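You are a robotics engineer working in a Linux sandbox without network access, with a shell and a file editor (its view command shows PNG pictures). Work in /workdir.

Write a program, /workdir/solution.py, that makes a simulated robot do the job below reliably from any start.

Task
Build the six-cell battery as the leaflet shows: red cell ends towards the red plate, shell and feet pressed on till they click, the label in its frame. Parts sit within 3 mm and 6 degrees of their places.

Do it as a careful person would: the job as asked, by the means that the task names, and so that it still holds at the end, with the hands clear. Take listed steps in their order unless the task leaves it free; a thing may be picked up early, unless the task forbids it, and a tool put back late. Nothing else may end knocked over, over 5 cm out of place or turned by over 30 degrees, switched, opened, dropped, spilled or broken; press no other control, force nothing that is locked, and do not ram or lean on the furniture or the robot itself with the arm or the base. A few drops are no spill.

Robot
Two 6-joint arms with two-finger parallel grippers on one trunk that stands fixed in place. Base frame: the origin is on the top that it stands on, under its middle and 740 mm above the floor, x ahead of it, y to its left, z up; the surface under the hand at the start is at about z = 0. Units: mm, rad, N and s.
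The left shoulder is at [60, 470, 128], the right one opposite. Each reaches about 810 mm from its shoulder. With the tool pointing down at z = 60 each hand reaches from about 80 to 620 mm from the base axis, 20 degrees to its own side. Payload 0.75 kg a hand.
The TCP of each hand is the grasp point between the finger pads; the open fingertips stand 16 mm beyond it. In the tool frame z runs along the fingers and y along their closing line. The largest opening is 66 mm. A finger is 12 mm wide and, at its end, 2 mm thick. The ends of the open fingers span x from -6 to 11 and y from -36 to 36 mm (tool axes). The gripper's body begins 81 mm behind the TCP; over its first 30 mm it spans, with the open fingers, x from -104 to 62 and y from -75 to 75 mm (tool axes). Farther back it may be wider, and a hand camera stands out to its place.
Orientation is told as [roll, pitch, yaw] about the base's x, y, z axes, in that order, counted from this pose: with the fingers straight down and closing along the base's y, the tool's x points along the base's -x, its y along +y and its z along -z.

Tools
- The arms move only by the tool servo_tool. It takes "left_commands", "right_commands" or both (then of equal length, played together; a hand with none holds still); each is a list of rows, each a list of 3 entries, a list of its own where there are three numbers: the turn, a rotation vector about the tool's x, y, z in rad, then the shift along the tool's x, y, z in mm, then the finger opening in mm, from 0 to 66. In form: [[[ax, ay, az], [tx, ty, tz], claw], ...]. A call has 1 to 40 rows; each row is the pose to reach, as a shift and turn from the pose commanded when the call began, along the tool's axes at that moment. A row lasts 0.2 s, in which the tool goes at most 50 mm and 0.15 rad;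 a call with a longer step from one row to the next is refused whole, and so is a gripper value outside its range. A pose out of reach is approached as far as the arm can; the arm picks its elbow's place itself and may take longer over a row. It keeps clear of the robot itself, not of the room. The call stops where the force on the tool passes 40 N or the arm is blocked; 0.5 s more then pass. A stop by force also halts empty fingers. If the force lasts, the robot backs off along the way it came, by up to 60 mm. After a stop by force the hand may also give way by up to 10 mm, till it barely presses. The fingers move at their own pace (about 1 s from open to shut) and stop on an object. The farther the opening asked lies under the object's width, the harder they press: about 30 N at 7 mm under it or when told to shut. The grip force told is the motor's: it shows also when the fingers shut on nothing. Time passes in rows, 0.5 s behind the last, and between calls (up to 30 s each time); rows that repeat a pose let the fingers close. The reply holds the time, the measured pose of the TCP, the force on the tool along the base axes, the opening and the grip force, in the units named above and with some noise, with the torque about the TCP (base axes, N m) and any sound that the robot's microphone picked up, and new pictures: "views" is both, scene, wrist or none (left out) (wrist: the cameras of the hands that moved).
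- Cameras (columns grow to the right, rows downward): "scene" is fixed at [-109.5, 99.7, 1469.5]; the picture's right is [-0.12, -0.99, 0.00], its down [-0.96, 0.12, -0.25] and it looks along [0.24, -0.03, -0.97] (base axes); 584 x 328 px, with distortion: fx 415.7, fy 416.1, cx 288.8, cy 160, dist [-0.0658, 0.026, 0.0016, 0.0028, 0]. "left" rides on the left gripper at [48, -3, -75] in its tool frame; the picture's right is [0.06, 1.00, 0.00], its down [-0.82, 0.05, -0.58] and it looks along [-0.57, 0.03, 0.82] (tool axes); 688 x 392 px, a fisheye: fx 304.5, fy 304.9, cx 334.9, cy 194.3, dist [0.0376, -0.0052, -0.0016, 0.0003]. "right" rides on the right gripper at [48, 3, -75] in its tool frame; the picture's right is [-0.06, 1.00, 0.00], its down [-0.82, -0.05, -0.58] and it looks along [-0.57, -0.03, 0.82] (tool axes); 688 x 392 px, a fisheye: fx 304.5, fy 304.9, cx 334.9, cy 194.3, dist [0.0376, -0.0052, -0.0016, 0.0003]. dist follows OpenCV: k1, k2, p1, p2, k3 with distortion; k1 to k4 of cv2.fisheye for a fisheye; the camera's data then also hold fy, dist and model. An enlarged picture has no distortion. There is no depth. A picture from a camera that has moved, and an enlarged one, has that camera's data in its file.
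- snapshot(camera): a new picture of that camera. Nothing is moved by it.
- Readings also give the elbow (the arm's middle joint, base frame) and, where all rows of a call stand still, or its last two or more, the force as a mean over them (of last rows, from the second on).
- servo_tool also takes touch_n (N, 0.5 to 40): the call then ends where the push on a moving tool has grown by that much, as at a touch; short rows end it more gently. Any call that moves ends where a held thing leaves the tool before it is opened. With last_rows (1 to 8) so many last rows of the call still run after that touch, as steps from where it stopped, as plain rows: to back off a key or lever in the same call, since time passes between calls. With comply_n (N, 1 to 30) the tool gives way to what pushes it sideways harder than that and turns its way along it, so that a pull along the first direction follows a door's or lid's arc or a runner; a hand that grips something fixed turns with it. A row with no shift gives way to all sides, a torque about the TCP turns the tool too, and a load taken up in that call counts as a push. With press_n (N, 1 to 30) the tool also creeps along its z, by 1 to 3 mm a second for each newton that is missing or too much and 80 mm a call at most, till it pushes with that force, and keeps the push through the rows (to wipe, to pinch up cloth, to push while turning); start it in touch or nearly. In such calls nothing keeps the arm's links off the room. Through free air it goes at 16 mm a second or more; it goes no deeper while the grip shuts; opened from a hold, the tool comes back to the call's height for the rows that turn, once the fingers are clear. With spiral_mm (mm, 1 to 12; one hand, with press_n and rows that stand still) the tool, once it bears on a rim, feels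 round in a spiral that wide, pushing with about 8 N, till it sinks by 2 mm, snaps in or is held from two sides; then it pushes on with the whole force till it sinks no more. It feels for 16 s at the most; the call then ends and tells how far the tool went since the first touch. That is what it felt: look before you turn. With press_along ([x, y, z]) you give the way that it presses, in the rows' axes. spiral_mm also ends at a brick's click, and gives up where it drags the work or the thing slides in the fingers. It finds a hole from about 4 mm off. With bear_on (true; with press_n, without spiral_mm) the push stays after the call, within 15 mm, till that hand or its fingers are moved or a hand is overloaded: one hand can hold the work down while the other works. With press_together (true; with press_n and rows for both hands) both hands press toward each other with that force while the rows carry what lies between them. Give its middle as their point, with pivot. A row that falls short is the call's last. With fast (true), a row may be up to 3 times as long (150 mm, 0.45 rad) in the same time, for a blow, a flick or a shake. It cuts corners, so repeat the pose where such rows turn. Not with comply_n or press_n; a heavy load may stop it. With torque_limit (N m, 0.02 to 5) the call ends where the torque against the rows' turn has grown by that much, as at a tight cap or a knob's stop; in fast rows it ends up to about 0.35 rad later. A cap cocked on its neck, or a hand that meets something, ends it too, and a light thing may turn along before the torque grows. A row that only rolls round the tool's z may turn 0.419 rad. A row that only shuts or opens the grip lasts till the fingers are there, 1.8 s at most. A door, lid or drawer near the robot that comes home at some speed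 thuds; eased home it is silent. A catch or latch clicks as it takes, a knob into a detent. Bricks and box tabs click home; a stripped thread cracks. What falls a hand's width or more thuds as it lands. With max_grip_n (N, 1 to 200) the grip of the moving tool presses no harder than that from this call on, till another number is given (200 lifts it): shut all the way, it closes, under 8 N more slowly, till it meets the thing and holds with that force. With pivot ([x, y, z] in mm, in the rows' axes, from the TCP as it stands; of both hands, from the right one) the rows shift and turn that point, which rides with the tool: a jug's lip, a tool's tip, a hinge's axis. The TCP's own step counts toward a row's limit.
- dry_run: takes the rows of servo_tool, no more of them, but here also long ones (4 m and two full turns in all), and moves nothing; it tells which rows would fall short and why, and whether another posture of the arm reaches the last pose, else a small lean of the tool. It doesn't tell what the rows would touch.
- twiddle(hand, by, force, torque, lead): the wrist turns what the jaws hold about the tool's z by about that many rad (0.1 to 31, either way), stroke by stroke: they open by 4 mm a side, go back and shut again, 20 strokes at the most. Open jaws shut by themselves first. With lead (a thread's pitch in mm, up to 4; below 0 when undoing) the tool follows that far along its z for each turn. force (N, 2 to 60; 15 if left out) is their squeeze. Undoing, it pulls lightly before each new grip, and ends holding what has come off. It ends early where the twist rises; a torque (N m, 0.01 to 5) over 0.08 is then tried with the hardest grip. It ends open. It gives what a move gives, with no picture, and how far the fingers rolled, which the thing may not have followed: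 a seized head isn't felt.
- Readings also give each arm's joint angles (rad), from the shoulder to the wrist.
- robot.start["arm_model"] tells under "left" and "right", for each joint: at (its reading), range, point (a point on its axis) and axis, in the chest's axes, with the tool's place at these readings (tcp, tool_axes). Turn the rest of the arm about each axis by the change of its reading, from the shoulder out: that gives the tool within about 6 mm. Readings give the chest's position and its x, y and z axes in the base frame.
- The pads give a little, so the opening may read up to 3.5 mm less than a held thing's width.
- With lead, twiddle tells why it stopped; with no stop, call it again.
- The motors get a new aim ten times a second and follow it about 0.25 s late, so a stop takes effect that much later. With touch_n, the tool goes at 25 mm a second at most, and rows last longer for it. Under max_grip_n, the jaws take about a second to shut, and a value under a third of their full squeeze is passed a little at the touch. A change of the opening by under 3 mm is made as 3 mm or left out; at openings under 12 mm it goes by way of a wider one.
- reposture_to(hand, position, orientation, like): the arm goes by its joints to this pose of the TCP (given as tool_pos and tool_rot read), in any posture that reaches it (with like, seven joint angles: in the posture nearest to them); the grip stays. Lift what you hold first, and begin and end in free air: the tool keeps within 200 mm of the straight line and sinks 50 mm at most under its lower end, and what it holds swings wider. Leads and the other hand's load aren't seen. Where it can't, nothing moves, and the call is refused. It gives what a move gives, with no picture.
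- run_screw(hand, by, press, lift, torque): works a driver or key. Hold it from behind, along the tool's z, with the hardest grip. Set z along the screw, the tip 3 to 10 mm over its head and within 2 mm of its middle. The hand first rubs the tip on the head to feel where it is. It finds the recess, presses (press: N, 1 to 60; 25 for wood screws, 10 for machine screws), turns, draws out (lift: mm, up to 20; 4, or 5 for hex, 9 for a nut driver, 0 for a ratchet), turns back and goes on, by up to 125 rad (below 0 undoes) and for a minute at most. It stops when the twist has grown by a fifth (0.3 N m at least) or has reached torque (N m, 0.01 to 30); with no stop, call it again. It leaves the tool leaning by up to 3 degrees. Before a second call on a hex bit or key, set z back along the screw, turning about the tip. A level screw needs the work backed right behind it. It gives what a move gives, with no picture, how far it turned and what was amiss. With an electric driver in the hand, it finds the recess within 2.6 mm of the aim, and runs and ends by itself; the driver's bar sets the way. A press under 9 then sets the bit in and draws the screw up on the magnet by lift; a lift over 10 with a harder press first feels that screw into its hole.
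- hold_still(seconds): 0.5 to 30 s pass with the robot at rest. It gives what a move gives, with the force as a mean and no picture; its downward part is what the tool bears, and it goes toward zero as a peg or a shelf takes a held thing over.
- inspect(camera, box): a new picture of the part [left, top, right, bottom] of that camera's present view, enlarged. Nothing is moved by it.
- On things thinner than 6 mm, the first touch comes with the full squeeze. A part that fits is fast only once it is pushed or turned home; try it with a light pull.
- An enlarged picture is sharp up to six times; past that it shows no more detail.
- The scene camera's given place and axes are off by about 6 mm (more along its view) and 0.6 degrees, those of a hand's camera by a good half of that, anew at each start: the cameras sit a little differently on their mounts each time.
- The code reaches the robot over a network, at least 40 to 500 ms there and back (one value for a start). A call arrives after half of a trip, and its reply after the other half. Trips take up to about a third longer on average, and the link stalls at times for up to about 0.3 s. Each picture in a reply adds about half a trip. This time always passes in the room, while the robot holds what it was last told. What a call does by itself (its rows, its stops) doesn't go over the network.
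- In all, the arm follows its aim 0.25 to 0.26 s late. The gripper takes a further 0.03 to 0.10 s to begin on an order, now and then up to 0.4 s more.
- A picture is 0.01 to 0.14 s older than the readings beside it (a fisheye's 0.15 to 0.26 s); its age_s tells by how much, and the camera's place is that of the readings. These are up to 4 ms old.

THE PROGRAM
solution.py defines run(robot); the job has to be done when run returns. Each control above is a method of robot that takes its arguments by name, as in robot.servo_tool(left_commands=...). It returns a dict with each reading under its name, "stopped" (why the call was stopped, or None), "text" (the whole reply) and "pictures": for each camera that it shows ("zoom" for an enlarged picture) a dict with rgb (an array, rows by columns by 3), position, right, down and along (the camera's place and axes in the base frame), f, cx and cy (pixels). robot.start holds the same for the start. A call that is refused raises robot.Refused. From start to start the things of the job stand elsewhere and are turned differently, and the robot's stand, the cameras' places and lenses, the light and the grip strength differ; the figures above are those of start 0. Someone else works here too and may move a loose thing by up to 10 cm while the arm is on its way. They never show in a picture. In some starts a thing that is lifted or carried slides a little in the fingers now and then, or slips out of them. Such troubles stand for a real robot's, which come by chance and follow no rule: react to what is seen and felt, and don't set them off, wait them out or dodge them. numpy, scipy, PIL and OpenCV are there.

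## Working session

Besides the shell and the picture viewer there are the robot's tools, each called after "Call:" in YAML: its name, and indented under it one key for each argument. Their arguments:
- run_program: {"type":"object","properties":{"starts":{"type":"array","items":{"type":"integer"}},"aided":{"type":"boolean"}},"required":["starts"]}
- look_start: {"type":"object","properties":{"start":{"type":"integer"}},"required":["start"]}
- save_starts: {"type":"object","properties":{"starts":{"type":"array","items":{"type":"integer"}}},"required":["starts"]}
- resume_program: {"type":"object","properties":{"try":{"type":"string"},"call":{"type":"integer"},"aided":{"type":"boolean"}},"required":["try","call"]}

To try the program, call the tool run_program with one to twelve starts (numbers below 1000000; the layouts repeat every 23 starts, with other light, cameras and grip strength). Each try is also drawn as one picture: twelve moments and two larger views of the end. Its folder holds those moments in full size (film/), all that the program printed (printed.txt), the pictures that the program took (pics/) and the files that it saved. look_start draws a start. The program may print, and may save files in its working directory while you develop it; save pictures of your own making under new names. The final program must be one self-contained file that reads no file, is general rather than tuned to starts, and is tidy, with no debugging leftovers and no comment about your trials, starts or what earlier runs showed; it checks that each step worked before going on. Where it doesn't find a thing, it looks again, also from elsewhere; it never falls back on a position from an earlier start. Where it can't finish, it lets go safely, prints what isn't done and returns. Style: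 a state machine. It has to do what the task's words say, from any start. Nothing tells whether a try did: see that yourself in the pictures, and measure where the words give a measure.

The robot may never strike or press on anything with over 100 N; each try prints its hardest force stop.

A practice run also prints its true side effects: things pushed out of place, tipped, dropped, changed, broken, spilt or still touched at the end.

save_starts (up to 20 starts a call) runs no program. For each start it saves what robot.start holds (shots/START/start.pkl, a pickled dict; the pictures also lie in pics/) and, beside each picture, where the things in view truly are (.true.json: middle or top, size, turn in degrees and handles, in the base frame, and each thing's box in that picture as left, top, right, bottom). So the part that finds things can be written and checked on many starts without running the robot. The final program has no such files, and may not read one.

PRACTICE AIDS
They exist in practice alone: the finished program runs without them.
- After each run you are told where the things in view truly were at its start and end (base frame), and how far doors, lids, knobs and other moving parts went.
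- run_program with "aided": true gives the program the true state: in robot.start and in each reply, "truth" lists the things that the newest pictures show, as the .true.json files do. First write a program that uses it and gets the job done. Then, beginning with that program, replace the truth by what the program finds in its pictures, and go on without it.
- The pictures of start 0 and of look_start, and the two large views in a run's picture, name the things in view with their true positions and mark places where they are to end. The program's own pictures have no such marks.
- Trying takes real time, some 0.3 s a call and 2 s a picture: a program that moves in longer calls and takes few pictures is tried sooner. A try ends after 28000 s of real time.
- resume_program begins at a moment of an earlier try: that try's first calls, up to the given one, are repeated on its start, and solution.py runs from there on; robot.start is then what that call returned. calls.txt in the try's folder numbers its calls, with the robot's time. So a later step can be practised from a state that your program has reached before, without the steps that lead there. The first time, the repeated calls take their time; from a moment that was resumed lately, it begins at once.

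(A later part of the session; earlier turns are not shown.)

```bash
cd /workdir && cat dev/src/10_geometry.py dev/src/15_pictures.py dev/src/20_arm.py
```

```text
"""Builds the six-cell battery with two soft arms and their hand cameras."""
import copy
from collections import namedtuple

import cv2
import numpy as np
from scipy.spatial import ConvexHull
from scipy.spatial.transform import Rotation

# --------------------------------------------------------------------------- geometry
# Poses are 4 x 4 matrices; lengths are in mm and angles in rad.

DOWN = np.diag([-1.0, 1.0, -1.0])
UP = np.array([0.0, 0.0, 1.0])


def rotation(vector):
    return cv2.Rodrigues(np.asarray(vector, float))[0]


def rotation_vector(matrix):
    return Rotation.from_matrix(matrix).as_rotvec()


def pose(place=(0, 0, 0), axes=None):
    result = np.eye(4)
    result[:3, 3] = place
    if axes is not None:
        result[:3, :3] = axes
    return result


def flat_pose(x, y, z, yaw):
    return pose((x, y, z), rotation((0, 0, yaw)))


def tool_pose(place, yaw=0.0, pitch=0.0, roll=0.0):
    """The hand pointing down, leant by roll and pitch and then turned by yaw."""
    return pose(place, Rotation.from_euler('xyz', (roll, pitch, yaw)).as_matrix() @ DOWN)


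def inverse(frame):
    return pose(-frame[:3, :3].T @ frame[:3, 3], frame[:3, :3].T)


def apply(frame, points):
    return np.asarray(points, float) @ frame[:3, :3].T + frame[:3, 3]


def nudge(six):
    """The pose of a shift (first three numbers) and a rotation vector (last three)."""
    return pose(six[:3], rotation(six[3:]))


def shifted(frame, shift):
    return pose(frame[:3, 3] + shift, frame[:3, :3])


def turned(frame, vector):
    """That pose, turned about its own origin by a rotation vector along the base's axes."""
    return pose(frame[:3, 3], rotation(vector) @ frame[:3, :3])


def yaw_of(frame):
    return np.arctan2(frame[1, 0], frame[0, 0])


def wrap(angle):
    return (angle + np.pi) % (2 * np.pi) - np.pi


def unit(vector):
    vector = np.asarray(vector, float)
    return vector / np.maximum(np.linalg.norm(vector, axis=-1, keepdims=True), 1e-12)


def orthonormal(matrix):
    left, _, right = np.linalg.svd(matrix)
    return left @ right


def ramp(value, width):
    return np.clip(value / width, 0, 1)


def grid(xs, ys, zs):
    return np.stack(np.meshgrid(xs, ys, zs, indexing='ij'), -1).reshape(-1, 3).astype(float)


def least_squares(residuals, start, steps=6, delta=1e-4):
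    """Gauss-Newton; residuals(x) gives the robust residuals first and the priors second."""
    x = np.array(start, float)
    for step in range(steps):
        data, prior = residuals(x)
        value = np.r_[data, prior]
        slope = np.array([(np.concatenate(residuals(x + delta * e)) - value) / delta for e in np.eye(len(x))]).T
        width = max(1.0, 30.0 / 3 ** step)
        weight = np.r_[1 / np.sqrt(1 + (data / width) ** 2), np.ones(len(prior))]
        x -= np.linalg.lstsq(slope * weight[:, None], value * weight, rcond=None)[0]
    return x
# --------------------------------------------------------------------------- pictures

FAINT = 0.015
TIP = np.array([3.0, 0.0, 16.2])
FINGER = np.vstack([grid((-2, 8), (0, 1.5), (16.2,)), grid((-30,), (7.5, 27), (-57,)), grid((29,), (5, 28), (-52,)),
                    grid((-20, 18), (5, 24), (-33,)), grid((-20, 22), (8, 40), (-80,))])
FINGER_FACES = ConvexHull(FINGER).equations


# A pixel's tones: the logarithms of red over green and of blue over green, the brightness, the brightness over
# that of the surroundings, and how much less blue than these it is.
Tones = namedtuple('Tones', 'r b light ratio warmth')


def neutral(t, within=0.15):
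    return ramp(within - np.hypot(t.r, t.b), 0.08)


COLOURS = {
    'teal': lambda t: ramp(-t.r - 1.6 * np.maximum(t.b + 0.03, 0) - 0.08, 0.12) * ramp(t.b + 0.15, 0.08),
    'green': lambda t: ramp(-t.r - 0.06, 0.1) * ramp(-t.b - 0.05, 0.1),
    'red': lambda t: ramp(t.r - 0.4, 0.15) * ramp(t.b + 0.4 * t.r + 0.02, 0.1),
    'yellow': lambda t: ramp(-t.b - 1.5 * np.abs(t.r - 0.02) - 0.13, 0.15),
    'blue': lambda t: ramp(-t.r - 0.08, 0.06) * ramp(t.b + 0.35 * t.r + 0.01, 0.04),
    'dark': lambda t: neutral(t, 0.24) * np.maximum(ramp(75 - t.light, 30), ramp(0.72 - t.ratio, 0.2)),
    'grey': lambda t: neutral(t, 0.155) * ramp(t.light - 55, 25) * ramp(190 - t.light, 25),
    'white': lambda t: neutral(t, 0.155) * ramp(t.light - 130, 30),
    'cream': lambda t: (ramp(t.warmth - 0.012, 0.02) * ramp(-t.b - 0.03, 0.03) * ramp(t.b + 0.25, 0.05)
                        * ramp(0.11 - np.abs(t.r - 0.03), 0.04) * ramp(t.light - 45, 25)),
}


def lookup(image, pixels):
    pixels = np.asarray(pixels, np.float32)
    table = pixels.reshape(len(pixels), -1, 2)
    values = cv2.remap(image, table, None, cv2.INTER_LINEAR, borderMode=cv2.BORDER_REPLICATE)
    return values.reshape(pixels.shape[:-1] + image.shape[2:])


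def blocked(faces, eye, points):
    """Whether the sight lines from eye to the points pass through a convex body."""
    height, slope = faces[:, :3] @ eye + faces[:, 3], (points - eye) @ faces[:, :3].T
    crossing = -height / np.where(np.abs(slope) < 1e-9, 1e-9, slope)
    enters = np.where(slope < 0, crossing, 0).max(-1)
    return enters < np.where(slope >= 0, crossing, 1).min(-1).clip(max=1)


class View:
    """A hand camera's picture, with its lens and the camera's pose."""

    def __init__(self, picture):
        self.rgb = np.ascontiguousarray(picture['rgb'])
        self.focal = np.array([picture['f'], picture.get('fy', picture['f'])], float)
        self.centre = np.array([picture['cx'], picture['cy']], float)
        self.fisheye = np.array(picture['dist'], float) if picture.get('model') == 'fisheye' else None
        axes = orthonormal(np.array([picture['right'], picture['down'], picture['along']], float).T)
        self.read = pose(picture['position'], axes)
        self.pose, self.height = self.read, max(self.read[2, 3], 100.0)
        self.tool, self.width, self.cast, self.maps = None, 66.0, np.zeros(2), {}

    def _bend(self, angle):
        k, square = self.fisheye, angle * angle
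        return 1 + square * (k[0] + square * (k[1] + square * (k[2] + square * k[3])))

    def project(self, points, camera=None):
        camera = self.pose if camera is None else camera
        local = (np.asarray(points, float) - camera[:3, 3]) @ camera[:3, :3]
        if self.fisheye is None:
            scale = 1 / np.maximum(local[..., 2], 1e-3)
        else:
            radius = np.hypot(local[..., 0], local[..., 1]) + 1e-12
            angle = np.minimum(np.arctan2(radius, local[..., 2]), 1.7)
            scale = angle * self._bend(angle) / radius
        return local[..., :2] * scale[..., None] * self.focal + self.centre

    def rays(self, pixels):
        flat = (np.asarray(pixels, float) - self.centre) / self.focal
        if self.fisheye is None:
            depth = np.ones(flat.shape[:-1])
        else:
            radius = np.linalg.norm(flat, axis=-1) + 1e-12
            angle = radius
            for _ in range(6):
                angle = radius / self._bend(angle)
            depth = radius / np.tan(angle)
        return unit(np.concatenate([flat, depth[..., None]], -1)) @ self.pose[:3, :3].T

    def on_plane(self, pixels, height):
        """Where the rays through these pixels meet the level plane at that height."""
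        rays = self.rays(pixels)
        reach = (height - self.pose[2, 3]) / np.minimum(rays[..., 2], -1e-3)
        return self.pose[:3, 3] + rays * reach[..., None]

    def pixel_size(self, point):
        return np.linalg.norm(point - self.pose[:3, 3]) / self.focal[0]

    def sees(self, points):
        """Which points are in the picture and not behind a finger."""
        pixels = self.project(points)
        inside = ((pixels > 3) & (pixels < np.array(self.rgb.shape[1::-1]) - 4)).all(-1)
        inside &= unit(points - self.pose[:3, 3]) @ self.pose[:3, 2] > 0.5
        if self.tool is not None:
            to_tool = inverse(self.tool)
            for side in (1, -1):
                mirror = np.array([1, side, 1])
                shift = np.array([0, self.width / 2, 0])
                inside &= ~blocked(FINGER_FACES, apply(to_tool, self.pose[:3, 3]) * mirror - shift,
                                   apply(to_tool, points) * mirror - shift)
        return inside

    def in_hand(self):
        """The same picture, placed in the tool's frame."""
        other = copy.copy(self)
        other.pose, other.tool = inverse(self.tool) @ self.pose, np.eye(4)
        return other

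    def smooth(self):
        if 'smooth' not in self.maps:
            self.maps['smooth'] = cv2.GaussianBlur(self.rgb.astype(np.float32), (0, 0), 0.6 if self.fisheye is not None else 1.1)
        return self.maps['smooth']

    def colour(self, name):
        """How well each pixel matches a colour, from 0 to 1."""
        if name not in self.maps:
            self.maps[name] = COLOURS[name](self.tones()).astype(np.float32)
        return self.maps[name]

    def surroundings(self, image):
        """The median of a map of 0 to 255 over some 40 mm round each pixel."""
        scale = min(self.height / self.focal[0] / 2, 1.0)
        small = cv2.resize(image, None, fx=scale, fy=scale, interpolation=cv2.INTER_AREA)
        return cv2.resize(cv2.medianBlur(np.clip(small + 0.5, 0, 255).astype(np.uint8), 21).astype(np.float32), image.shape[::-1])

    def tones(self):
        if 'tones' not in self.maps:
            logs, light = np.log(self.smooth() + 8), self.smooth().mean(2)
            red, blue = logs[..., 0] - logs[..., 1] - self.cast[0], logs[..., 2] - logs[..., 1] - self.cast[1]
            self.maps['tones'] = Tones(red, blue, light, (light + 10) / (self.surroundings(light) + 10),
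                                       (self.surroundings(128 + 400 * blue) - 128) / 400 - blue)
        return self.maps['tones']

    def edges(self):
        """Thin edges, as their strength times the cosine and the sine of twice their direction."""
        if 'edges' not in self.maps:
            image = self.smooth()
            level = 8 * (cv2.blur(image, (5, 5)).mean(2, keepdims=True) + 30)
            dx, dy = cv2.Sobel(image, cv2.CV_32F, 1, 0) / level, cv2.Sobel(image, cv2.CV_32F, 0, 1) / level
            double = np.dstack([(dx * dx - dy * dy).mean(2), (2 * dx * dy).mean(2)])
            power, angle = np.linalg.norm(double, axis=2), np.arctan2(double[..., 1], double[..., 0]) / 2
            rows, columns = np.indices(power.shape, np.float32)
            crest = np.ones(power.shape, bool)
            for way in (1, -1):
                crest &= power >= cv2.remap(power, columns + way * np.cos(angle), rows + way * np.sin(angle), cv2.INTER_LINEAR)
            self.maps['edges'] = double * (crest / (power + FAINT ** 2))[..., None]
        return self.maps['edges']

    def sample(self, name, pixels, level):
        """A colour's or the edges' map at these pixels, blurred over about 2 ** level pixels."""
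        if (name, 0) not in self.maps:
            self.maps[name, 0] = cv2.GaussianBlur(self.edges() if name == 'edges' else self.colour(name), (0, 0), 0.8)
        for k in range(1, level + 1):
            if (name, k) not in self.maps:
                self.maps[name, k] = cv2.pyrDown(self.maps[name, k - 1]) * (1.7 if name == 'edges' else 1)
        return lookup(self.maps[name, level], pixels / 2 ** level)
# --------------------------------------------------------------------------- arms

JOINTS = [0, 1, 3, 4, 5, 6]
LINK_MASS = np.array([0.0, 0.8, 0.6, 0.3, 0.3, 0.8])
WRIST_TO_TCP = 200.0
REACH = 592.0
STIFFNESS = np.array([60.0, 280.0, 240.0, 40.0, 105.0, 40.0])  # N m per rad
CAMERAS = {'left': nudge((48.0, -2.9, -74.6, -0.4897, -0.4616, 1.4597)),
           'right': nudge((48.0, 2.9, -74.6, -0.4687, -0.4981, 1.5746))}


class Trouble(Exception):
    """A step did not work out."""


class Chain:
    """The kinematics of one arm, from the robot's own model."""

    def __init__(self, start, side):
        model = start['arm_model'][side]
        chest = pose(start['chest position'], orthonormal(np.array(start['chest axes']).T))
        self.home = np.array(model['at'])[JOINTS]
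        self.limits = np.array(model['range'])[JOINTS]
        self.points = apply(chest, np.array(model['point'])[JOINTS])
        self.axes = unit(np.array(model['axis'])[JOINTS] @ chest[:3, :3].T)
        self.tool = chest @ pose(model['tcp'], orthonormal(np.array(model['tool_axes']).T))
        self.shoulder = self.points[1]

    def corrected(self, offsets, shift):
        """The chain whose joints truly stand that much further than they read, and which is shifted as a whole."""
        other = copy.copy(self)
        other.home, other.points, other.tool = self.home - offsets, self.points + shift, shifted(self.tool, shift)
        other.shoulder = other.points[1]
        return other

    def links(self, joints):
        """The tool's pose, and a point on each joint's axis with that axis."""
        turn, shift = np.eye(3), np.zeros(3)
        points, axes = np.empty((6, 3)), np.empty((6, 3))
        for j in range(6):
            points[j], axes[j] = turn @ self.points[j] + shift, turn @ self.axes[j]
            turn = turn @ rotation(self.axes[j] * (joints[j] - self.home[j]))
            shift = points[j] - turn @ self.points[j]
        return pose(shift, turn) @ self.tool, points, axes

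    def forward(self, joints):
        return self.links(joints)[0]

    def jacobian(self, joints):
        tool, points, axes = self.links(joints)
        return tool, np.vstack([np.cross(axes, tool[:3, 3] - points).T, axes.T])

    def solve(self, target, seed):
        """The joint angles near seed that reach target, or None."""
        joints = np.array(seed, float)
        scale = np.array([1, 1, 1, WRIST_TO_TCP, WRIST_TO_TCP, WRIST_TO_TCP])
        for _ in range(40):
            tool, slope = self.jacobian(joints)
            error = scale * np.r_[target[:3, 3] - tool[:3, 3], rotation_vector(target[:3, :3] @ tool[:3, :3].T)]
            if np.abs(error).max() < 0.01:
                return joints
            slope = slope * scale[:, None]
            step = np.linalg.solve(slope.T @ slope + np.eye(6), slope.T @ error)
            joints += step * min(1.0, 0.5 / np.abs(step).max())
        return None

    def wrist(self, target):
        return target[:3, 3] - WRIST_TO_TCP * target[:3, 2] - self.shoulder

    def allows(self, joints, spare):
        margin = 0.1 + 0.15 * spare
        return (joints > self.limits[:, 0] + margin).all() and (joints < self.limits[:, 1] - margin).all()

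    def posture(self, target, spare=1.0):
        """The usual posture (elbow up, forearm not flipped) for a pose, with some reach to spare; or None."""
        wrist = self.wrist(target)
        if np.linalg.norm(wrist) > REACH - 12 * spare or np.hypot(wrist[0], wrist[1]) < 110 + 15 * spare:
            return None
        seed = self.home.copy()
        seed[0] = np.arctan2(wrist[1], wrist[0]) * self.axes[0, 2]
        tool, _, axes = self.links(seed)
        seed[5] += rotation_vector(target[:3, :3] @ tool[:3, :3].T) @ axes[5]
        joints = self.solve(target, seed)
        if joints is None:
            return None
        joints[5] = wrap(joints[5])
        return joints if self.allows(joints, spare) and abs(joints[3]) < 2.2 else None

    def drawn_in(self, target):
        """That pose, shifted level towards the shoulder as far as it takes to reach it."""
        wrist = self.wrist(target)
        excess = np.hypot(*wrist[:2]) - np.sqrt((REACH - 6) ** 2 - wrist[2] ** 2)
        return shifted(target, -max(excess, 0) * unit(wrist * (1, 1, 0)))

    def gravity(self, joints):
        """The torque (N m) of the arm's own weight on each joint."""
        tool, points, axes = self.links(joints)
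        centres = np.vstack([(points[:5] + points[1:]) / 2, apply(tool, (-10, 0, -100))])
        moments = np.cumsum((LINK_MASS[:, None] * centres)[::-1], 0)[::-1]
        masses = np.cumsum(LINK_MASS[::-1])[::-1]
        return np.sum(np.cross(moments - masses[:, None] * points, -0.00981 * UP) * axes, 1)


class Arm:
    """One arm. Its poses are true ones: the readings corrected by the calibration."""

    def __init__(self, robot, side):
        self.robot, self.side = robot, side
        self.sign = 1 if side == 'left' else -1
        self.model = Chain(robot.start, side)
        self.chain, self.mount = self.model, CAMERAS[side]
        self.bias = np.zeros((2, 6))
        self.claw, self.held, self.in_hand, self.sounds = 66.0, None, None, ''
        self.gaps, self.gap, self.cast = [], np.zeros(6), np.zeros(2)
        self.read(robot.start)
        self.lens = self.view(robot.start['pictures'][side])
        self.command, self.synced = self.joints.copy(), False

    # ---- readings and pictures

    def read(self, reply):
        self.reply, self.sounds = reply, self.sounds + str(reply.get('heard', ''))
        roll, pitch, yaw = reply[self.side + '_tool_rot']
        rough = np.array(reply[self.side + '_joint angles'])[JOINTS]
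        self.told = tool_pose(reply[self.side + '_tool_pos'], yaw, pitch, roll)
        fine = self.model.solve(pose(self.told[:3, 3] + self.gap[:3], rotation(self.gap[3:]) @ self.told[:3, :3]), rough)
        self.joints = rough if fine is None or np.abs(fine - rough).max() > 0.03 else fine
        self.width = reply[self.side + '_gripper_width']
        self.force = np.array(reply[self.side + '_contact_force'], float)
        return reply

    @property
    def pose(self):
        return self.chain.forward(self.joints)

    def view(self, picture):
        """Places a picture; the first after a move also tells how the pictures' poses differ from the readings."""
        view = View(picture)
        tool = view.read @ inverse(CAMERAS[self.side])
        if self.told is not None:
            self.gaps.append(np.r_[(tool - self.told)[:3, 3], rotation_vector(tool[:3, :3] @ self.told[:3, :3].T)])
            self.gap, self.told = np.median(self.gaps, 0), None
        joints = self.model.solve(tool, self.joints)
        self.joints = self.joints if joints is None else joints
        view.arm, view.joints, view.width, view.cast = self, self.joints.copy(), self.width, self.cast
        view.tool = self.pose
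        view.pose = view.tool @ self.mount
        return view

    def look(self):
        return self.view(self.robot.snapshot(camera=self.side)['pictures'][self.side])

    def zoom(self, box):
        return self.view(self.robot.inspect(camera=self.side, box=[int(v) for v in box])['pictures']['zoom'])

    def zoom_on(self, points, margin=10.0):
        """A picture of these points and a margin round them, enlarged if they leave room for that."""
        self.lens.pose = self.pose @ self.mount
        size = np.array(self.lens.rgb.shape[1::-1]) - 1
        pixels = np.clip(self.lens.project(points), 0, size)
        half = np.ptp(pixels, axis=0).max() / 2 + margin / self.lens.pixel_size(points.mean(0))
        if half > 0.65 * size[1]:
            return self.look()
        half = np.clip(half, size[0] / 12, size[1] / 2)
        middle = np.clip((pixels.min(0) + pixels.max(0)) / 2, half, size - half)
        return self.zoom([*(middle - half), *(middle + half)])

    # ---- motion

    def sync(self):
        """Gives the arm an absolute aim, so that the commanded pose is known again."""
        self.command = self.joints + self.lag(self.joints, np.zeros(6))
        aim = self.model.forward(self.command)
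        angles = Rotation.from_matrix(aim[:3, :3] @ DOWN).as_euler('xyz')
        self.read(self.robot.reposture_to(hand=self.side, position=aim[:3, 3].tolist(), orientation=angles.tolist(),
                                          like=self.reply[self.side + '_joint angles']))
        self.synced = True

    def lag(self, joints, direction):
        """How far the command has to lead each joint, at rest (0) or moving (-1 or 1)."""
        load = self.chain.gravity(joints)
        rest = np.array([0, -2.9, -1.4, -5, -5, 0]) * load
        band = np.array([3, 6 + 1.5 * abs(load[1]), 6, 2, 3, 2.5])
        learnt = np.where(direction > 0, self.bias[1], self.bias[0]) * np.abs(direction) + \
            self.bias.mean(0) * (1 - np.abs(direction))
        return (rest + band * direction) / 1000 + learnt

    def play(self, commands, **options):
        """Sends a list of commanded joint angles as rows of servo_tool."""
        if not self.synced:
            self.sync()
        commands = self.paced(commands)
        for first in range(0, len(commands), 40):
            origin = inverse(self.model.forward(self.command))
            steps = [origin @ self.model.forward(joints) for joints in commands[first:first + 40]]
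            rows = [[rotation_vector(step[:3, :3]).tolist(), step[:3, 3].tolist(), float(self.claw)] for step in steps]
            reply = self.read(self.robot.servo_tool(**{self.side + '_commands': rows}, **options))
            self.command = commands[first + len(rows) - 1]
            if reply['stopped']:
                self.synced = False
                raise Trouble(reply['stopped'])
        return reply

    def paced(self, commands):
        """Splits steps that are too long for one row."""
        result, last = [], self.command
        for joints in commands:
            step = inverse(self.chain.forward(last)) @ self.chain.forward(joints)
            size = max(np.linalg.norm(step[:3, 3]) / 45, np.linalg.norm(rotation_vector(step[:3, :3])) / 0.13)
            count = max(1, int(np.ceil(size)))
            result += [last + (joints - last) * (k + 1) / count for k in range(count)]
            last = joints
        return result

    def follow(self, path, free=True):
        """Runs along joint angles, with the command leading by what friction holds back."""
        before, commands = self.joints, []
        for joints in path:
            moving = np.abs(joints - before) > 0.0012
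            direction = np.where(moving, np.sign(joints - before), 0)
            before = np.where(moving, joints, before)
            commands.append(joints + self.lag(joints, direction))
        self.play(commands + [commands[-1], path[-1] + self.lag(path[-1], 0.3 * direction)])
        if np.linalg.norm((self.chain.forward(path[-1]) - self.pose)[:3, 3]) > 18:
            self.synced = False
            raise Trouble('the %s arm fell short' % self.side)
        if free:
            miss = np.clip(path[-1] - self.joints, -0.008, 0.008)
            for j in np.flatnonzero(direction):
                self.bias[int(direction[j] > 0), j] += 0.3 * miss[j]
            self.bias = np.clip(self.bias, -0.015, 0.015)

    def line(self, target, step=30.0, start=None, arc=False):
        """Joint angles along the way to target, straight or else round the shoulder."""
        first = self.joints if start is None else start
        last = self.chain.posture(target, 0.0)
        if last is None:
            raise Trouble('a pose is out of reach of the %s arm' % self.side)
        origin = self.chain.forward(first)
        length = np.linalg.norm(target[:3, 3] - origin[:3, 3])
        turn = np.abs((last - first)[3:]).sum() + abs(last[0] - first[0])
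        count = max(1, int(np.ceil(max(length / step, turn / 0.16))))
        path = []
        for k in range(1, count + 1):
            share = k / count
            joints = first + (last - first) * share
            place = origin[:3, 3] + (target[:3, 3] - origin[:3, 3]) * share
            straight = None if arc else self.chain.solve(pose(place, self.chain.forward(joints)[:3, :3]), joints)
            usable = straight is not None and np.abs(straight - joints).max() < 0.6 and self.chain.allows(straight, 0.0)
            path.append(straight if usable else joints)
        return path

    def move(self, target, step=30.0, free=True):
        self.follow(self.line(target, step), free)

    def settle(self, target, across=0.4, height=1.2, turn=0.008, tries=8):
        """Corrects until the tool is that near to target; the demands ease a little with each try."""
        for attempt in range(tries):
            error = (self.pose - target)[:3, 3]
            twist = np.abs(rotation_vector(self.pose[:3, :3] @ target[:3, :3].T)).max()
            if max(np.abs(error[:2]).max() / across, abs(error[2]) / height, twist / turn) < 1 + 0.07 * attempt:
                break
            self.move(target, 4.0)

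    def above(self, target):
        return (self.pose - target)[2, 3]

    def descend(self, target, step=3.0):
        """Goes down to target in short steps, urging a little where it stalls; tells how far above it the tool was held up."""
        give, urge = np.sum(self.chain.jacobian(self.joints)[1][2] ** 2 / STIFFNESS) / 1000, 0.0
        while self.above(target) > 0.7 and urge <= 6:
            before = self.above(target)
            self.move(shifted(target, UP * (max(before - step, 0) - urge * give)), 1.6, free=False)
            urge = urge + 2 if before - self.above(target) < 0.25 * min(step, before) else urge // 2
        return self.above(target)

    def push(self, target, force):
        """Leads the command so that the tool, at target's place and its present height, pushes straight down."""
        joints = self.line(shifted(target, UP * self.above(target)))[-1]
        torque = self.chain.jacobian(joints)[1][2] * -force / 1000
        command = joints + self.lag(joints, np.sign(torque) * (np.abs(torque) > 0.3)) + torque / STIFFNESS
        return self.play([command] * 2)

    def grip(self, opening):
        self.claw = float(np.clip(opening, 0, 66))
        if not self.synced:
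            self.sync()
        self.play([self.command] * 2)
```

```bash
cd /workdir && cat dev/src/25_fit.py dev/src/30_jig.py
```

```text
# --------------------------------------------------------------------------- fitting shapes to pictures
# A shape is a function of the eye's place in the thing's own frame. It gives the edges seen from there,
# as points with their directions, and spots: (colour, points, weight) that should have that colour, or
# with a negative weight should not.

def segment(a, b, spacing=3.0):
    a, b = np.array(a, float), np.array(b, float)
    count = int(np.clip(np.linalg.norm(b - a) / spacing, 4, 14))
    shares = (np.arange(count)[:, None] + 0.8) / (count + 0.6)
    return np.hstack([a + (b - a) * shares, np.tile(unit(b - a), (count, 1))])


def polygon(corners):
    return np.vstack([segment(corners[k - 1], corners[k]) for k in range(len(corners))])


def rectangle(x, y, z):
    return polygon([(x, y, z), (-x, y, z), (-x, -y, z), (x, -y, z)])


def panel(left, right, y, low, high):
    """An upright rectangle."""
    return polygon([(left, y, low), (right, y, low), (right, y, high), (left, y, high)])


def box_edges(eye, half):
    """The edges of a box that border on a face turned to the eye."""
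    edges = []
    for along in range(3):
        u, v = (along + 1) % 3, (along + 2) % 3
        for su in (1, -1):
            for sv in (1, -1):
                if su * eye[u] > half[u] or sv * eye[v] > half[v]:
                    ends = np.zeros((2, 3))
                    ends[:, u], ends[:, v], ends[:, along] = su * half[u], sv * half[v], (-half[along], half[along])
                    edges.append(segment(*ends))
    return np.vstack(edges)


def ring(eye, x, radius, facing=0):
    """The part in sight of a circle round the x axis; all of it, if it is an end (facing 1 or -1) turned to the eye."""
    angles = np.arange(20) * np.pi / 10 + np.arctan2(eye[2], eye[1])
    out = np.c_[0 * angles, np.cos(angles), np.sin(angles)]
    edges = np.hstack([out * radius + (x, 0, 0), np.cross((1, 0, 0), out)])
    return edges if facing * (eye[0] - x) > 0 else edges[out @ eye > radius + 0.15 * np.hypot(*eye[1:])]


def flanks(eye, first, last, radius):
    """The two outlines of a cylinder round the x axis."""
    bearing, spread = np.arctan2(eye[2], eye[1]), np.arccos(min(1.0, radius / np.hypot(*eye[1:])))
    sides = [radius * np.array([np.cos(bearing + way * spread), np.sin(bearing + way * spread)]) for way in (1, -1)]
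    return np.vstack([segment((first, *side), (last, *side)) for side in sides])


def outline(shape, view, frame):
    """The edges and spots of a shape at that pose which this picture shows, and their share of all."""
    edges, spots = shape(apply(inverse(frame), view.pose[:3, 3]))
    shown = view.sees(apply(frame, edges[:, :3]))
    spots = [(name, points[view.sees(apply(frame, points))], weight / len(points)) for name, points, weight in spots]
    return edges[shown], [spot for spot in spots if len(spot[1])], shown.mean()


def carried(frames, points):
    return np.einsum('nij,kj->nki', frames[:, :3, :3], points) + frames[:, None, :3, 3]


def match(view, edges, spots, frames, blur):
    """How well the picture bears out the edges, and the colours, at each of many poses."""
    level = int(np.clip(np.round(np.log2(max(blur / view.pixel_size(frames[0, :3, 3]), 1e-3))), 0, 5))
    lines = np.zeros(len(frames))
    if len(edges):
        pixels = view.project(carried(frames, edges[:, :3]))
        way = unit(view.project(carried(frames, edges[:, :3] + edges[:, 3:])) - pixels)
        seen = view.sample('edges', pixels, level)
        agree = seen[..., 0] * (way[..., 1] ** 2 - way[..., 0] ** 2) - seen[..., 1] * 2 * way[..., 0] * way[..., 1]
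        lines = np.tanh(2.5 * agree).clip(min=-0.1).mean(1)
    colours = sum(weight * view.sample(name, view.project(carried(frames, points)), max(level - 1, 0)).sum(1)
                  for name, points, weight in spots)
    return lines, colours + np.zeros(len(frames))


def rating(shape, view, frame):
    lines, colours = match(view, *outline(shape, view, frame)[:2], frame[None], 0.3)
    return lines[0] + 0.5 * colours[0]


def nearest_edges(view, edges, frame, reach):
    """For each model edge point the nearest clear edge across it: its pixel, the way across, and a weight."""
    pixels = view.project(apply(frame, edges[:, :3]))
    way = unit(view.project(apply(frame, edges[:, :3] + edges[:, 3:])) - pixels)
    across = way[:, ::-1] * (1, -1)
    steps = np.arange(-np.ceil(reach) - 2, np.ceil(reach) + 3)
    line = pixels[:, None] + across[:, None] * steps[:, None]
    profile = sum(lookup(view.smooth(), line + shift * way[:, None]) for shift in (-1.5, 0, 1.5)) / 3
    slope = np.linalg.norm(profile[:, 2:] - profile[:, :-2], axis=2) / (3.5 * (profile.mean((1, 2))[:, None] + 30))
    left, middle, right = slope[:, :-2], slope[:, 1:-1], slope[:, 2:]
    strength = middle ** 2 / (middle ** 2 + FAINT ** 2) * ((middle >= left) & (middle > right))
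    best = np.arange(len(edges)), (strength * middle ** 0.3 * np.exp(-(steps[2:-2] / reach) ** 2)).argmax(1)
    offset = steps[2:-2][best[1]] + ((left - right) / (2 * np.minimum(left - 2 * middle + right, -1e-9)))[best].clip(-1, 1)
    return pixels + across * offset[:, None], across, strength[best]


class Fit:
    """A search for a shape's pose round a guess. Spread (shifts, then turns) is along the given axes."""

    def __init__(self, shape, views, guess, spread, axes=None):
        self.shape, self.guess, self.spread = shape, guess, np.array(spread, float)
        self.axes = rotation((0, 0, yaw_of(guess))) if axes is None else axes
        self.views = [view for view in views if outline(shape, view, guess)[2] > 0.3]
        self.pose, self.lines, self.colours, self.score = guess, 0.0, 0.0, -1.0

    def poses(self, x):
        steps = np.atleast_2d(x) * self.spread
        frames = np.tile(self.guess, (len(steps), 1, 1))
        frames[:, :3, :3] = Rotation.from_rotvec(steps[:, 3:] @ self.axes.T).as_matrix() @ self.guess[:3, :3]
        frames[:, :3, 3] += steps[:, :3] @ self.axes.T
        return frames

    def rate(self, x, blur):
        frames = self.poses(x)
        marks = np.mean([match(view, *outline(self.shape, view, frames[0])[:2], frames, blur) for view in self.views], 0)
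        return marks[0] + 0.5 * marks[1] - 0.006 * np.sum(np.atleast_2d(x) ** 2, 1), marks

    def polish(self, x, reaches=(1.5, 1.0, 0.6, 0.4, 0.4)):
        """Draws the shape's edges on to the pictures' ones, which are sought within these distances."""
        for reach in reaches:
            frames = self.poses(np.vstack([x, x + 1e-3 * np.eye(6)]))
            rows = [np.c_[np.eye(6), x]]
            for view in self.views:
                edges = outline(self.shape, view, frames[0])[0]
                if len(edges):
                    size = view.pixel_size(frames[0, :3, 3])
                    width = max(reach / size, 1.5)
                    found, across, strength = nearest_edges(view, edges, frames[0], width)
                    miss = np.sum((view.project(carried(frames, edges[:, :3])) - found) * across, 2)
                    weight = strength / np.sqrt(1 + (2.5 * miss[0] / width) ** 2) / np.hypot(0.8, 0.25 / size)
                    rows.append(np.c_[(miss[1:] - miss[0]).T / 1e-3, miss[0]] * weight[:, None])
            rows = np.vstack(rows)
            x = x - np.linalg.lstsq(rows[:, :6], rows[:, 6], rcond=None)[0]
        return x

    def run(self, count=1500, finalists=4):
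        if not self.views:
            return self
        random = np.random.default_rng(0)
        size = np.abs(self.shape(np.array([0.0, 30.0, 200.0]))[0][:, :3]).max()
        width = max(self.spread[:3].max(), 0.6 * size * self.spread[3:].max())
        x, scale = np.vstack([np.zeros(6), 1.2 * random.normal(size=(count, 6))]), 1.0
        while True:
            x = x[np.argsort(-self.rate(x, 0.35 * scale * width)[0])[:24]]
            if scale * width < 1.5:
                break
            scale *= 0.4
            x = np.vstack([x, np.repeat(x, count // 48, 0) + scale * random.normal(size=(count // 48 * 24, 6))])
        starts = []
        for candidate in x:
            if len(starts) < finalists and all(np.abs(candidate - other).max() * width > 1.0 for other in starts):
                starts.append(candidate)
        for start in starts + [np.zeros(6)]:
            found = self.polish(start)
            score, marks = self.rate(found, 0.3)
            if score[0] > self.score:
                self.pose, self.score, (self.lines, self.colours) = self.poses(found)[0], score[0], marks[:, 0]
        return self
# --------------------------------------------------------------------------- the jig, and calibration on it
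# Jig frame: x along the shell towards the red plate, y towards the board's slot, z up from the bench.

FLOOR = 10.0
BAYS = (-70.0, 0.0, 70.0)
LANES = (-15.0, 7.0)
MARKS = np.array([(bay + end, lane, FLOOR) for end in (22, -22) for bay in BAYS for lane in LANES])
IS_PLUS = np.arange(12) < 6


def mark_blobs(view):
    """Middles of the small red and white spots on a dull ground: rows of (is red, column, row)."""
    image = cv2.GaussianBlur(view.rgb.astype(np.float32), (0, 0), 0.7)
    red = image[..., 0] - (image[..., 1] + image[..., 2]) / 2
    light = image.mean(2)
    ground = cv2.medianBlur(light.astype(np.uint8), 21)
    red = red - cv2.medianBlur(np.clip(red + 128, 0, 255).astype(np.uint8), 21) + 128
    found = []
    for is_red, signal, level in ((1, red, 0.3 * ground + 8), (0, light - ground, 0.4 * ground + 12)):
        count, labels, boxes, _ = cv2.connectedComponentsWithStats((signal > level).astype(np.uint8))
        for i in range(1, count):
            x, y, w, h, area = boxes[i]
            if not 6 < area < 600 or min(x, y, light.shape[1] - x - w, light.shape[0] - y - h) < 4:
                continue
            window = np.s_[y - 4:y + h + 4, x - 4:x + w + 4]
            spot = cv2.dilate((labels[window] == i).astype(np.uint8), np.ones((3, 3)))
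            ring = cv2.dilate(spot, np.ones((5, 5))) > spot
            if light[window][ring].std() > 0.2 * light[window][ring].mean() + 3:
                continue
            weight = np.clip(signal[window] - np.median(signal[window][ring]), 0, None) * spot
            moments = cv2.moments(weight.astype(np.float32))
            if moments['m00'] > 0:
                found.append((is_red, x - 4 + moments['m10'] / moments['m00'], y - 4 + moments['m01'] / moments['m00']))
    return np.array(found).reshape(-1, 3)


def match_marks(view, blobs, jig, within):
    """Pairs of (mark numbers, pixels) for the spots that lie where that jig pose puts the marks."""
    if not len(blobs):
        return np.zeros(0, int), np.zeros((0, 2))
    spots = apply(inverse(jig), view.on_plane(blobs[:, 1:], FLOOR))
    distance = np.linalg.norm(spots[:, None] - MARKS, axis=2) + 1000 * (blobs[:, :1] != IS_PLUS)
    numbers = np.flatnonzero(distance.min(0) < within)
    return numbers, blobs[distance.argmin(0)[numbers], 1:]


def search_jig(view, blobs):
    """The jig pose that explains most spots, tried from every two red spots a bay or two apart."""
    spots = view.on_plane(blobs[:, 1:], FLOOR)
    reds = spots[blobs[:, 0] == 1]
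    best, most = None, 6.0
    for a in reds:
        for b in reds:
            length = np.linalg.norm(b - a)
            if not 0.85 < length / (70 * max(1, round(length / 70))) < 1.15 or length > 165:
                continue
            yaw = np.arctan2(b[1] - a[1], b[0] - a[0])
            model = apply(flat_pose(0, 0, 0, yaw), MARKS * length / (70 * max(1, round(length / 70))))
            for mark in model[IS_PLUS]:
                apart = np.linalg.norm((spots[:, None] - (model - mark + a))[..., :2], axis=2)
                apart += 1000 * (blobs[:, :1] != IS_PLUS)
                score = np.exp(-(apart.min(0) / 6) ** 2).sum()
                if score > most:
                    numbers = np.flatnonzero(apart.min(0) < 8)
                    best, most = (flat_pose(*(a - mark)[:2], 0, yaw), numbers, blobs[apart.argmin(0)[numbers], 1:]), score
    return best


def finger_shape(width):
    """The outline of both fingers' ends at that opening."""
    edges = []
    for side in (1, -1):
        front, outer, back = ((x, side * (width / 2 + y), TIP[2]) for x, y in ((8, -0.1), (8, 1.5), (-2, -0.1)))
        edges += [segment(outer, np.add(outer, (5.8, side * 13.8, -30)), 2), segment(front, back, 1.5),
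                  segment(back, np.add(back, (-10.8, side * 3.05, -30)), 2), segment(front, outer)]
    return lambda eye: (np.vstack(edges), [])


class Calibration:
    """Finds the arms' errors and the jig's pose from sightings of the marks and of the fingers."""

    TIPS = TIP + grid((0,), (-20, 20), (0,))
    # An arm's errors: the offsets of its joints, the shift of its base, and the shift and turn of its camera.
    SPREAD = np.r_[0.02, 0.01, 0.015, 0.05, 0.04, 0.04, 4, 4, 2, 2, 2, 2, 0.004, 0.004, 0.004]

    def __init__(self, arms):
        self.arms, self.jig, self.first = arms, None, None
        self.sightings, self.tips, self.tints = ({arm: [] for arm in arms} for _ in range(3))
        self.values, self.misses = np.zeros(3 + len(self.SPREAD) * len(arms)), {}

    def add(self, view):
        """Takes in the marks that a picture shows, and the tint of the grey floor between them."""
        arm, blobs = view.arm, mark_blobs(view)
        if len(self.sightings[arm]) >= 3:
            numbers, pixels = match_marks(view, blobs, self.jig, 5.0)
        else:
            found = search_jig(view, blobs)
            if found is None or (self.jig is not None and np.linalg.norm((found[0] - self.jig)[:3, 3]) > 60):
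                return False
            _, numbers, pixels = found
            self.first = found[0] if self.first is None else self.first
        if len(numbers) < 4:
            return False
        view.maps = {}
        self.sightings[arm].append((view, numbers, pixels))
        self.solve(3)
        floor = apply(self.jig, MARKS[numbers] - np.outer(np.where(IS_PLUS[numbers], 12, -12), (1, 0, 0)))
        logs = np.log(lookup(view.smooth(), view.project(floor, arm.chain.forward(view.joints) @ arm.mount)) + 8)
        self.tints[arm] += list(logs[:, [0, 2]] - logs[:, [1]])
        arm.cast = np.median(self.tints[arm], 0)
        return True

    def add_fingers(self, view):
        seen = view.in_hand()
        seen.tool = None
        fit = Fit(finger_shape(view.width), [seen], np.eye(4), (1.5, 1.5, 1.5, 0.001, 0.001, 0.02), np.eye(3)).run()
        if fit.lines > 0.5:
            self.tips[view.arm].append(apply(inverse(seen.pose) @ fit.pose, self.TIPS))
        return fit.lines > 0.5

    @staticmethod
    def corrected(arm, errors):
        return arm.model.corrected(errors[:6], errors[6:9]), CAMERAS[arm.side] @ nudge(errors[9:])

    def unpack(self, x):
        return self.first @ flat_pose(x[0], x[1], 0, x[2] / 100), x[3:].reshape(len(self.arms), -1) * self.SPREAD

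    def residuals(self, x):
        jig, errors = self.unpack(x)
        marks, misses, priors = apply(jig, MARKS), [], [x[:3] / 50, x[3:]]
        for arm, error in zip(self.arms, errors):
            key, (chain, mount) = (arm, jig.tobytes(), error.tobytes()), self.corrected(arm, error)
            if key not in self.misses:
                self.misses[key] = [view.project(marks[numbers], chain.forward(view.joints) @ mount) - pixels
                                    for view, numbers, pixels in self.sightings[arm]]
            misses += self.misses[key]
            priors += [np.ravel(apply(mount, tips) - self.TIPS) / 0.15 for tips in self.tips[arm]]
        return np.concatenate(misses).ravel() / 0.4, np.concatenate(priors)

    def solve(self, steps=6):
        self.misses = {}
        self.values = least_squares(self.residuals, self.values, steps)
        self.jig, errors = self.unpack(self.values)
        for arm, error in zip(self.arms, errors):
            arm.chain, arm.mount = self.corrected(arm, error)
```

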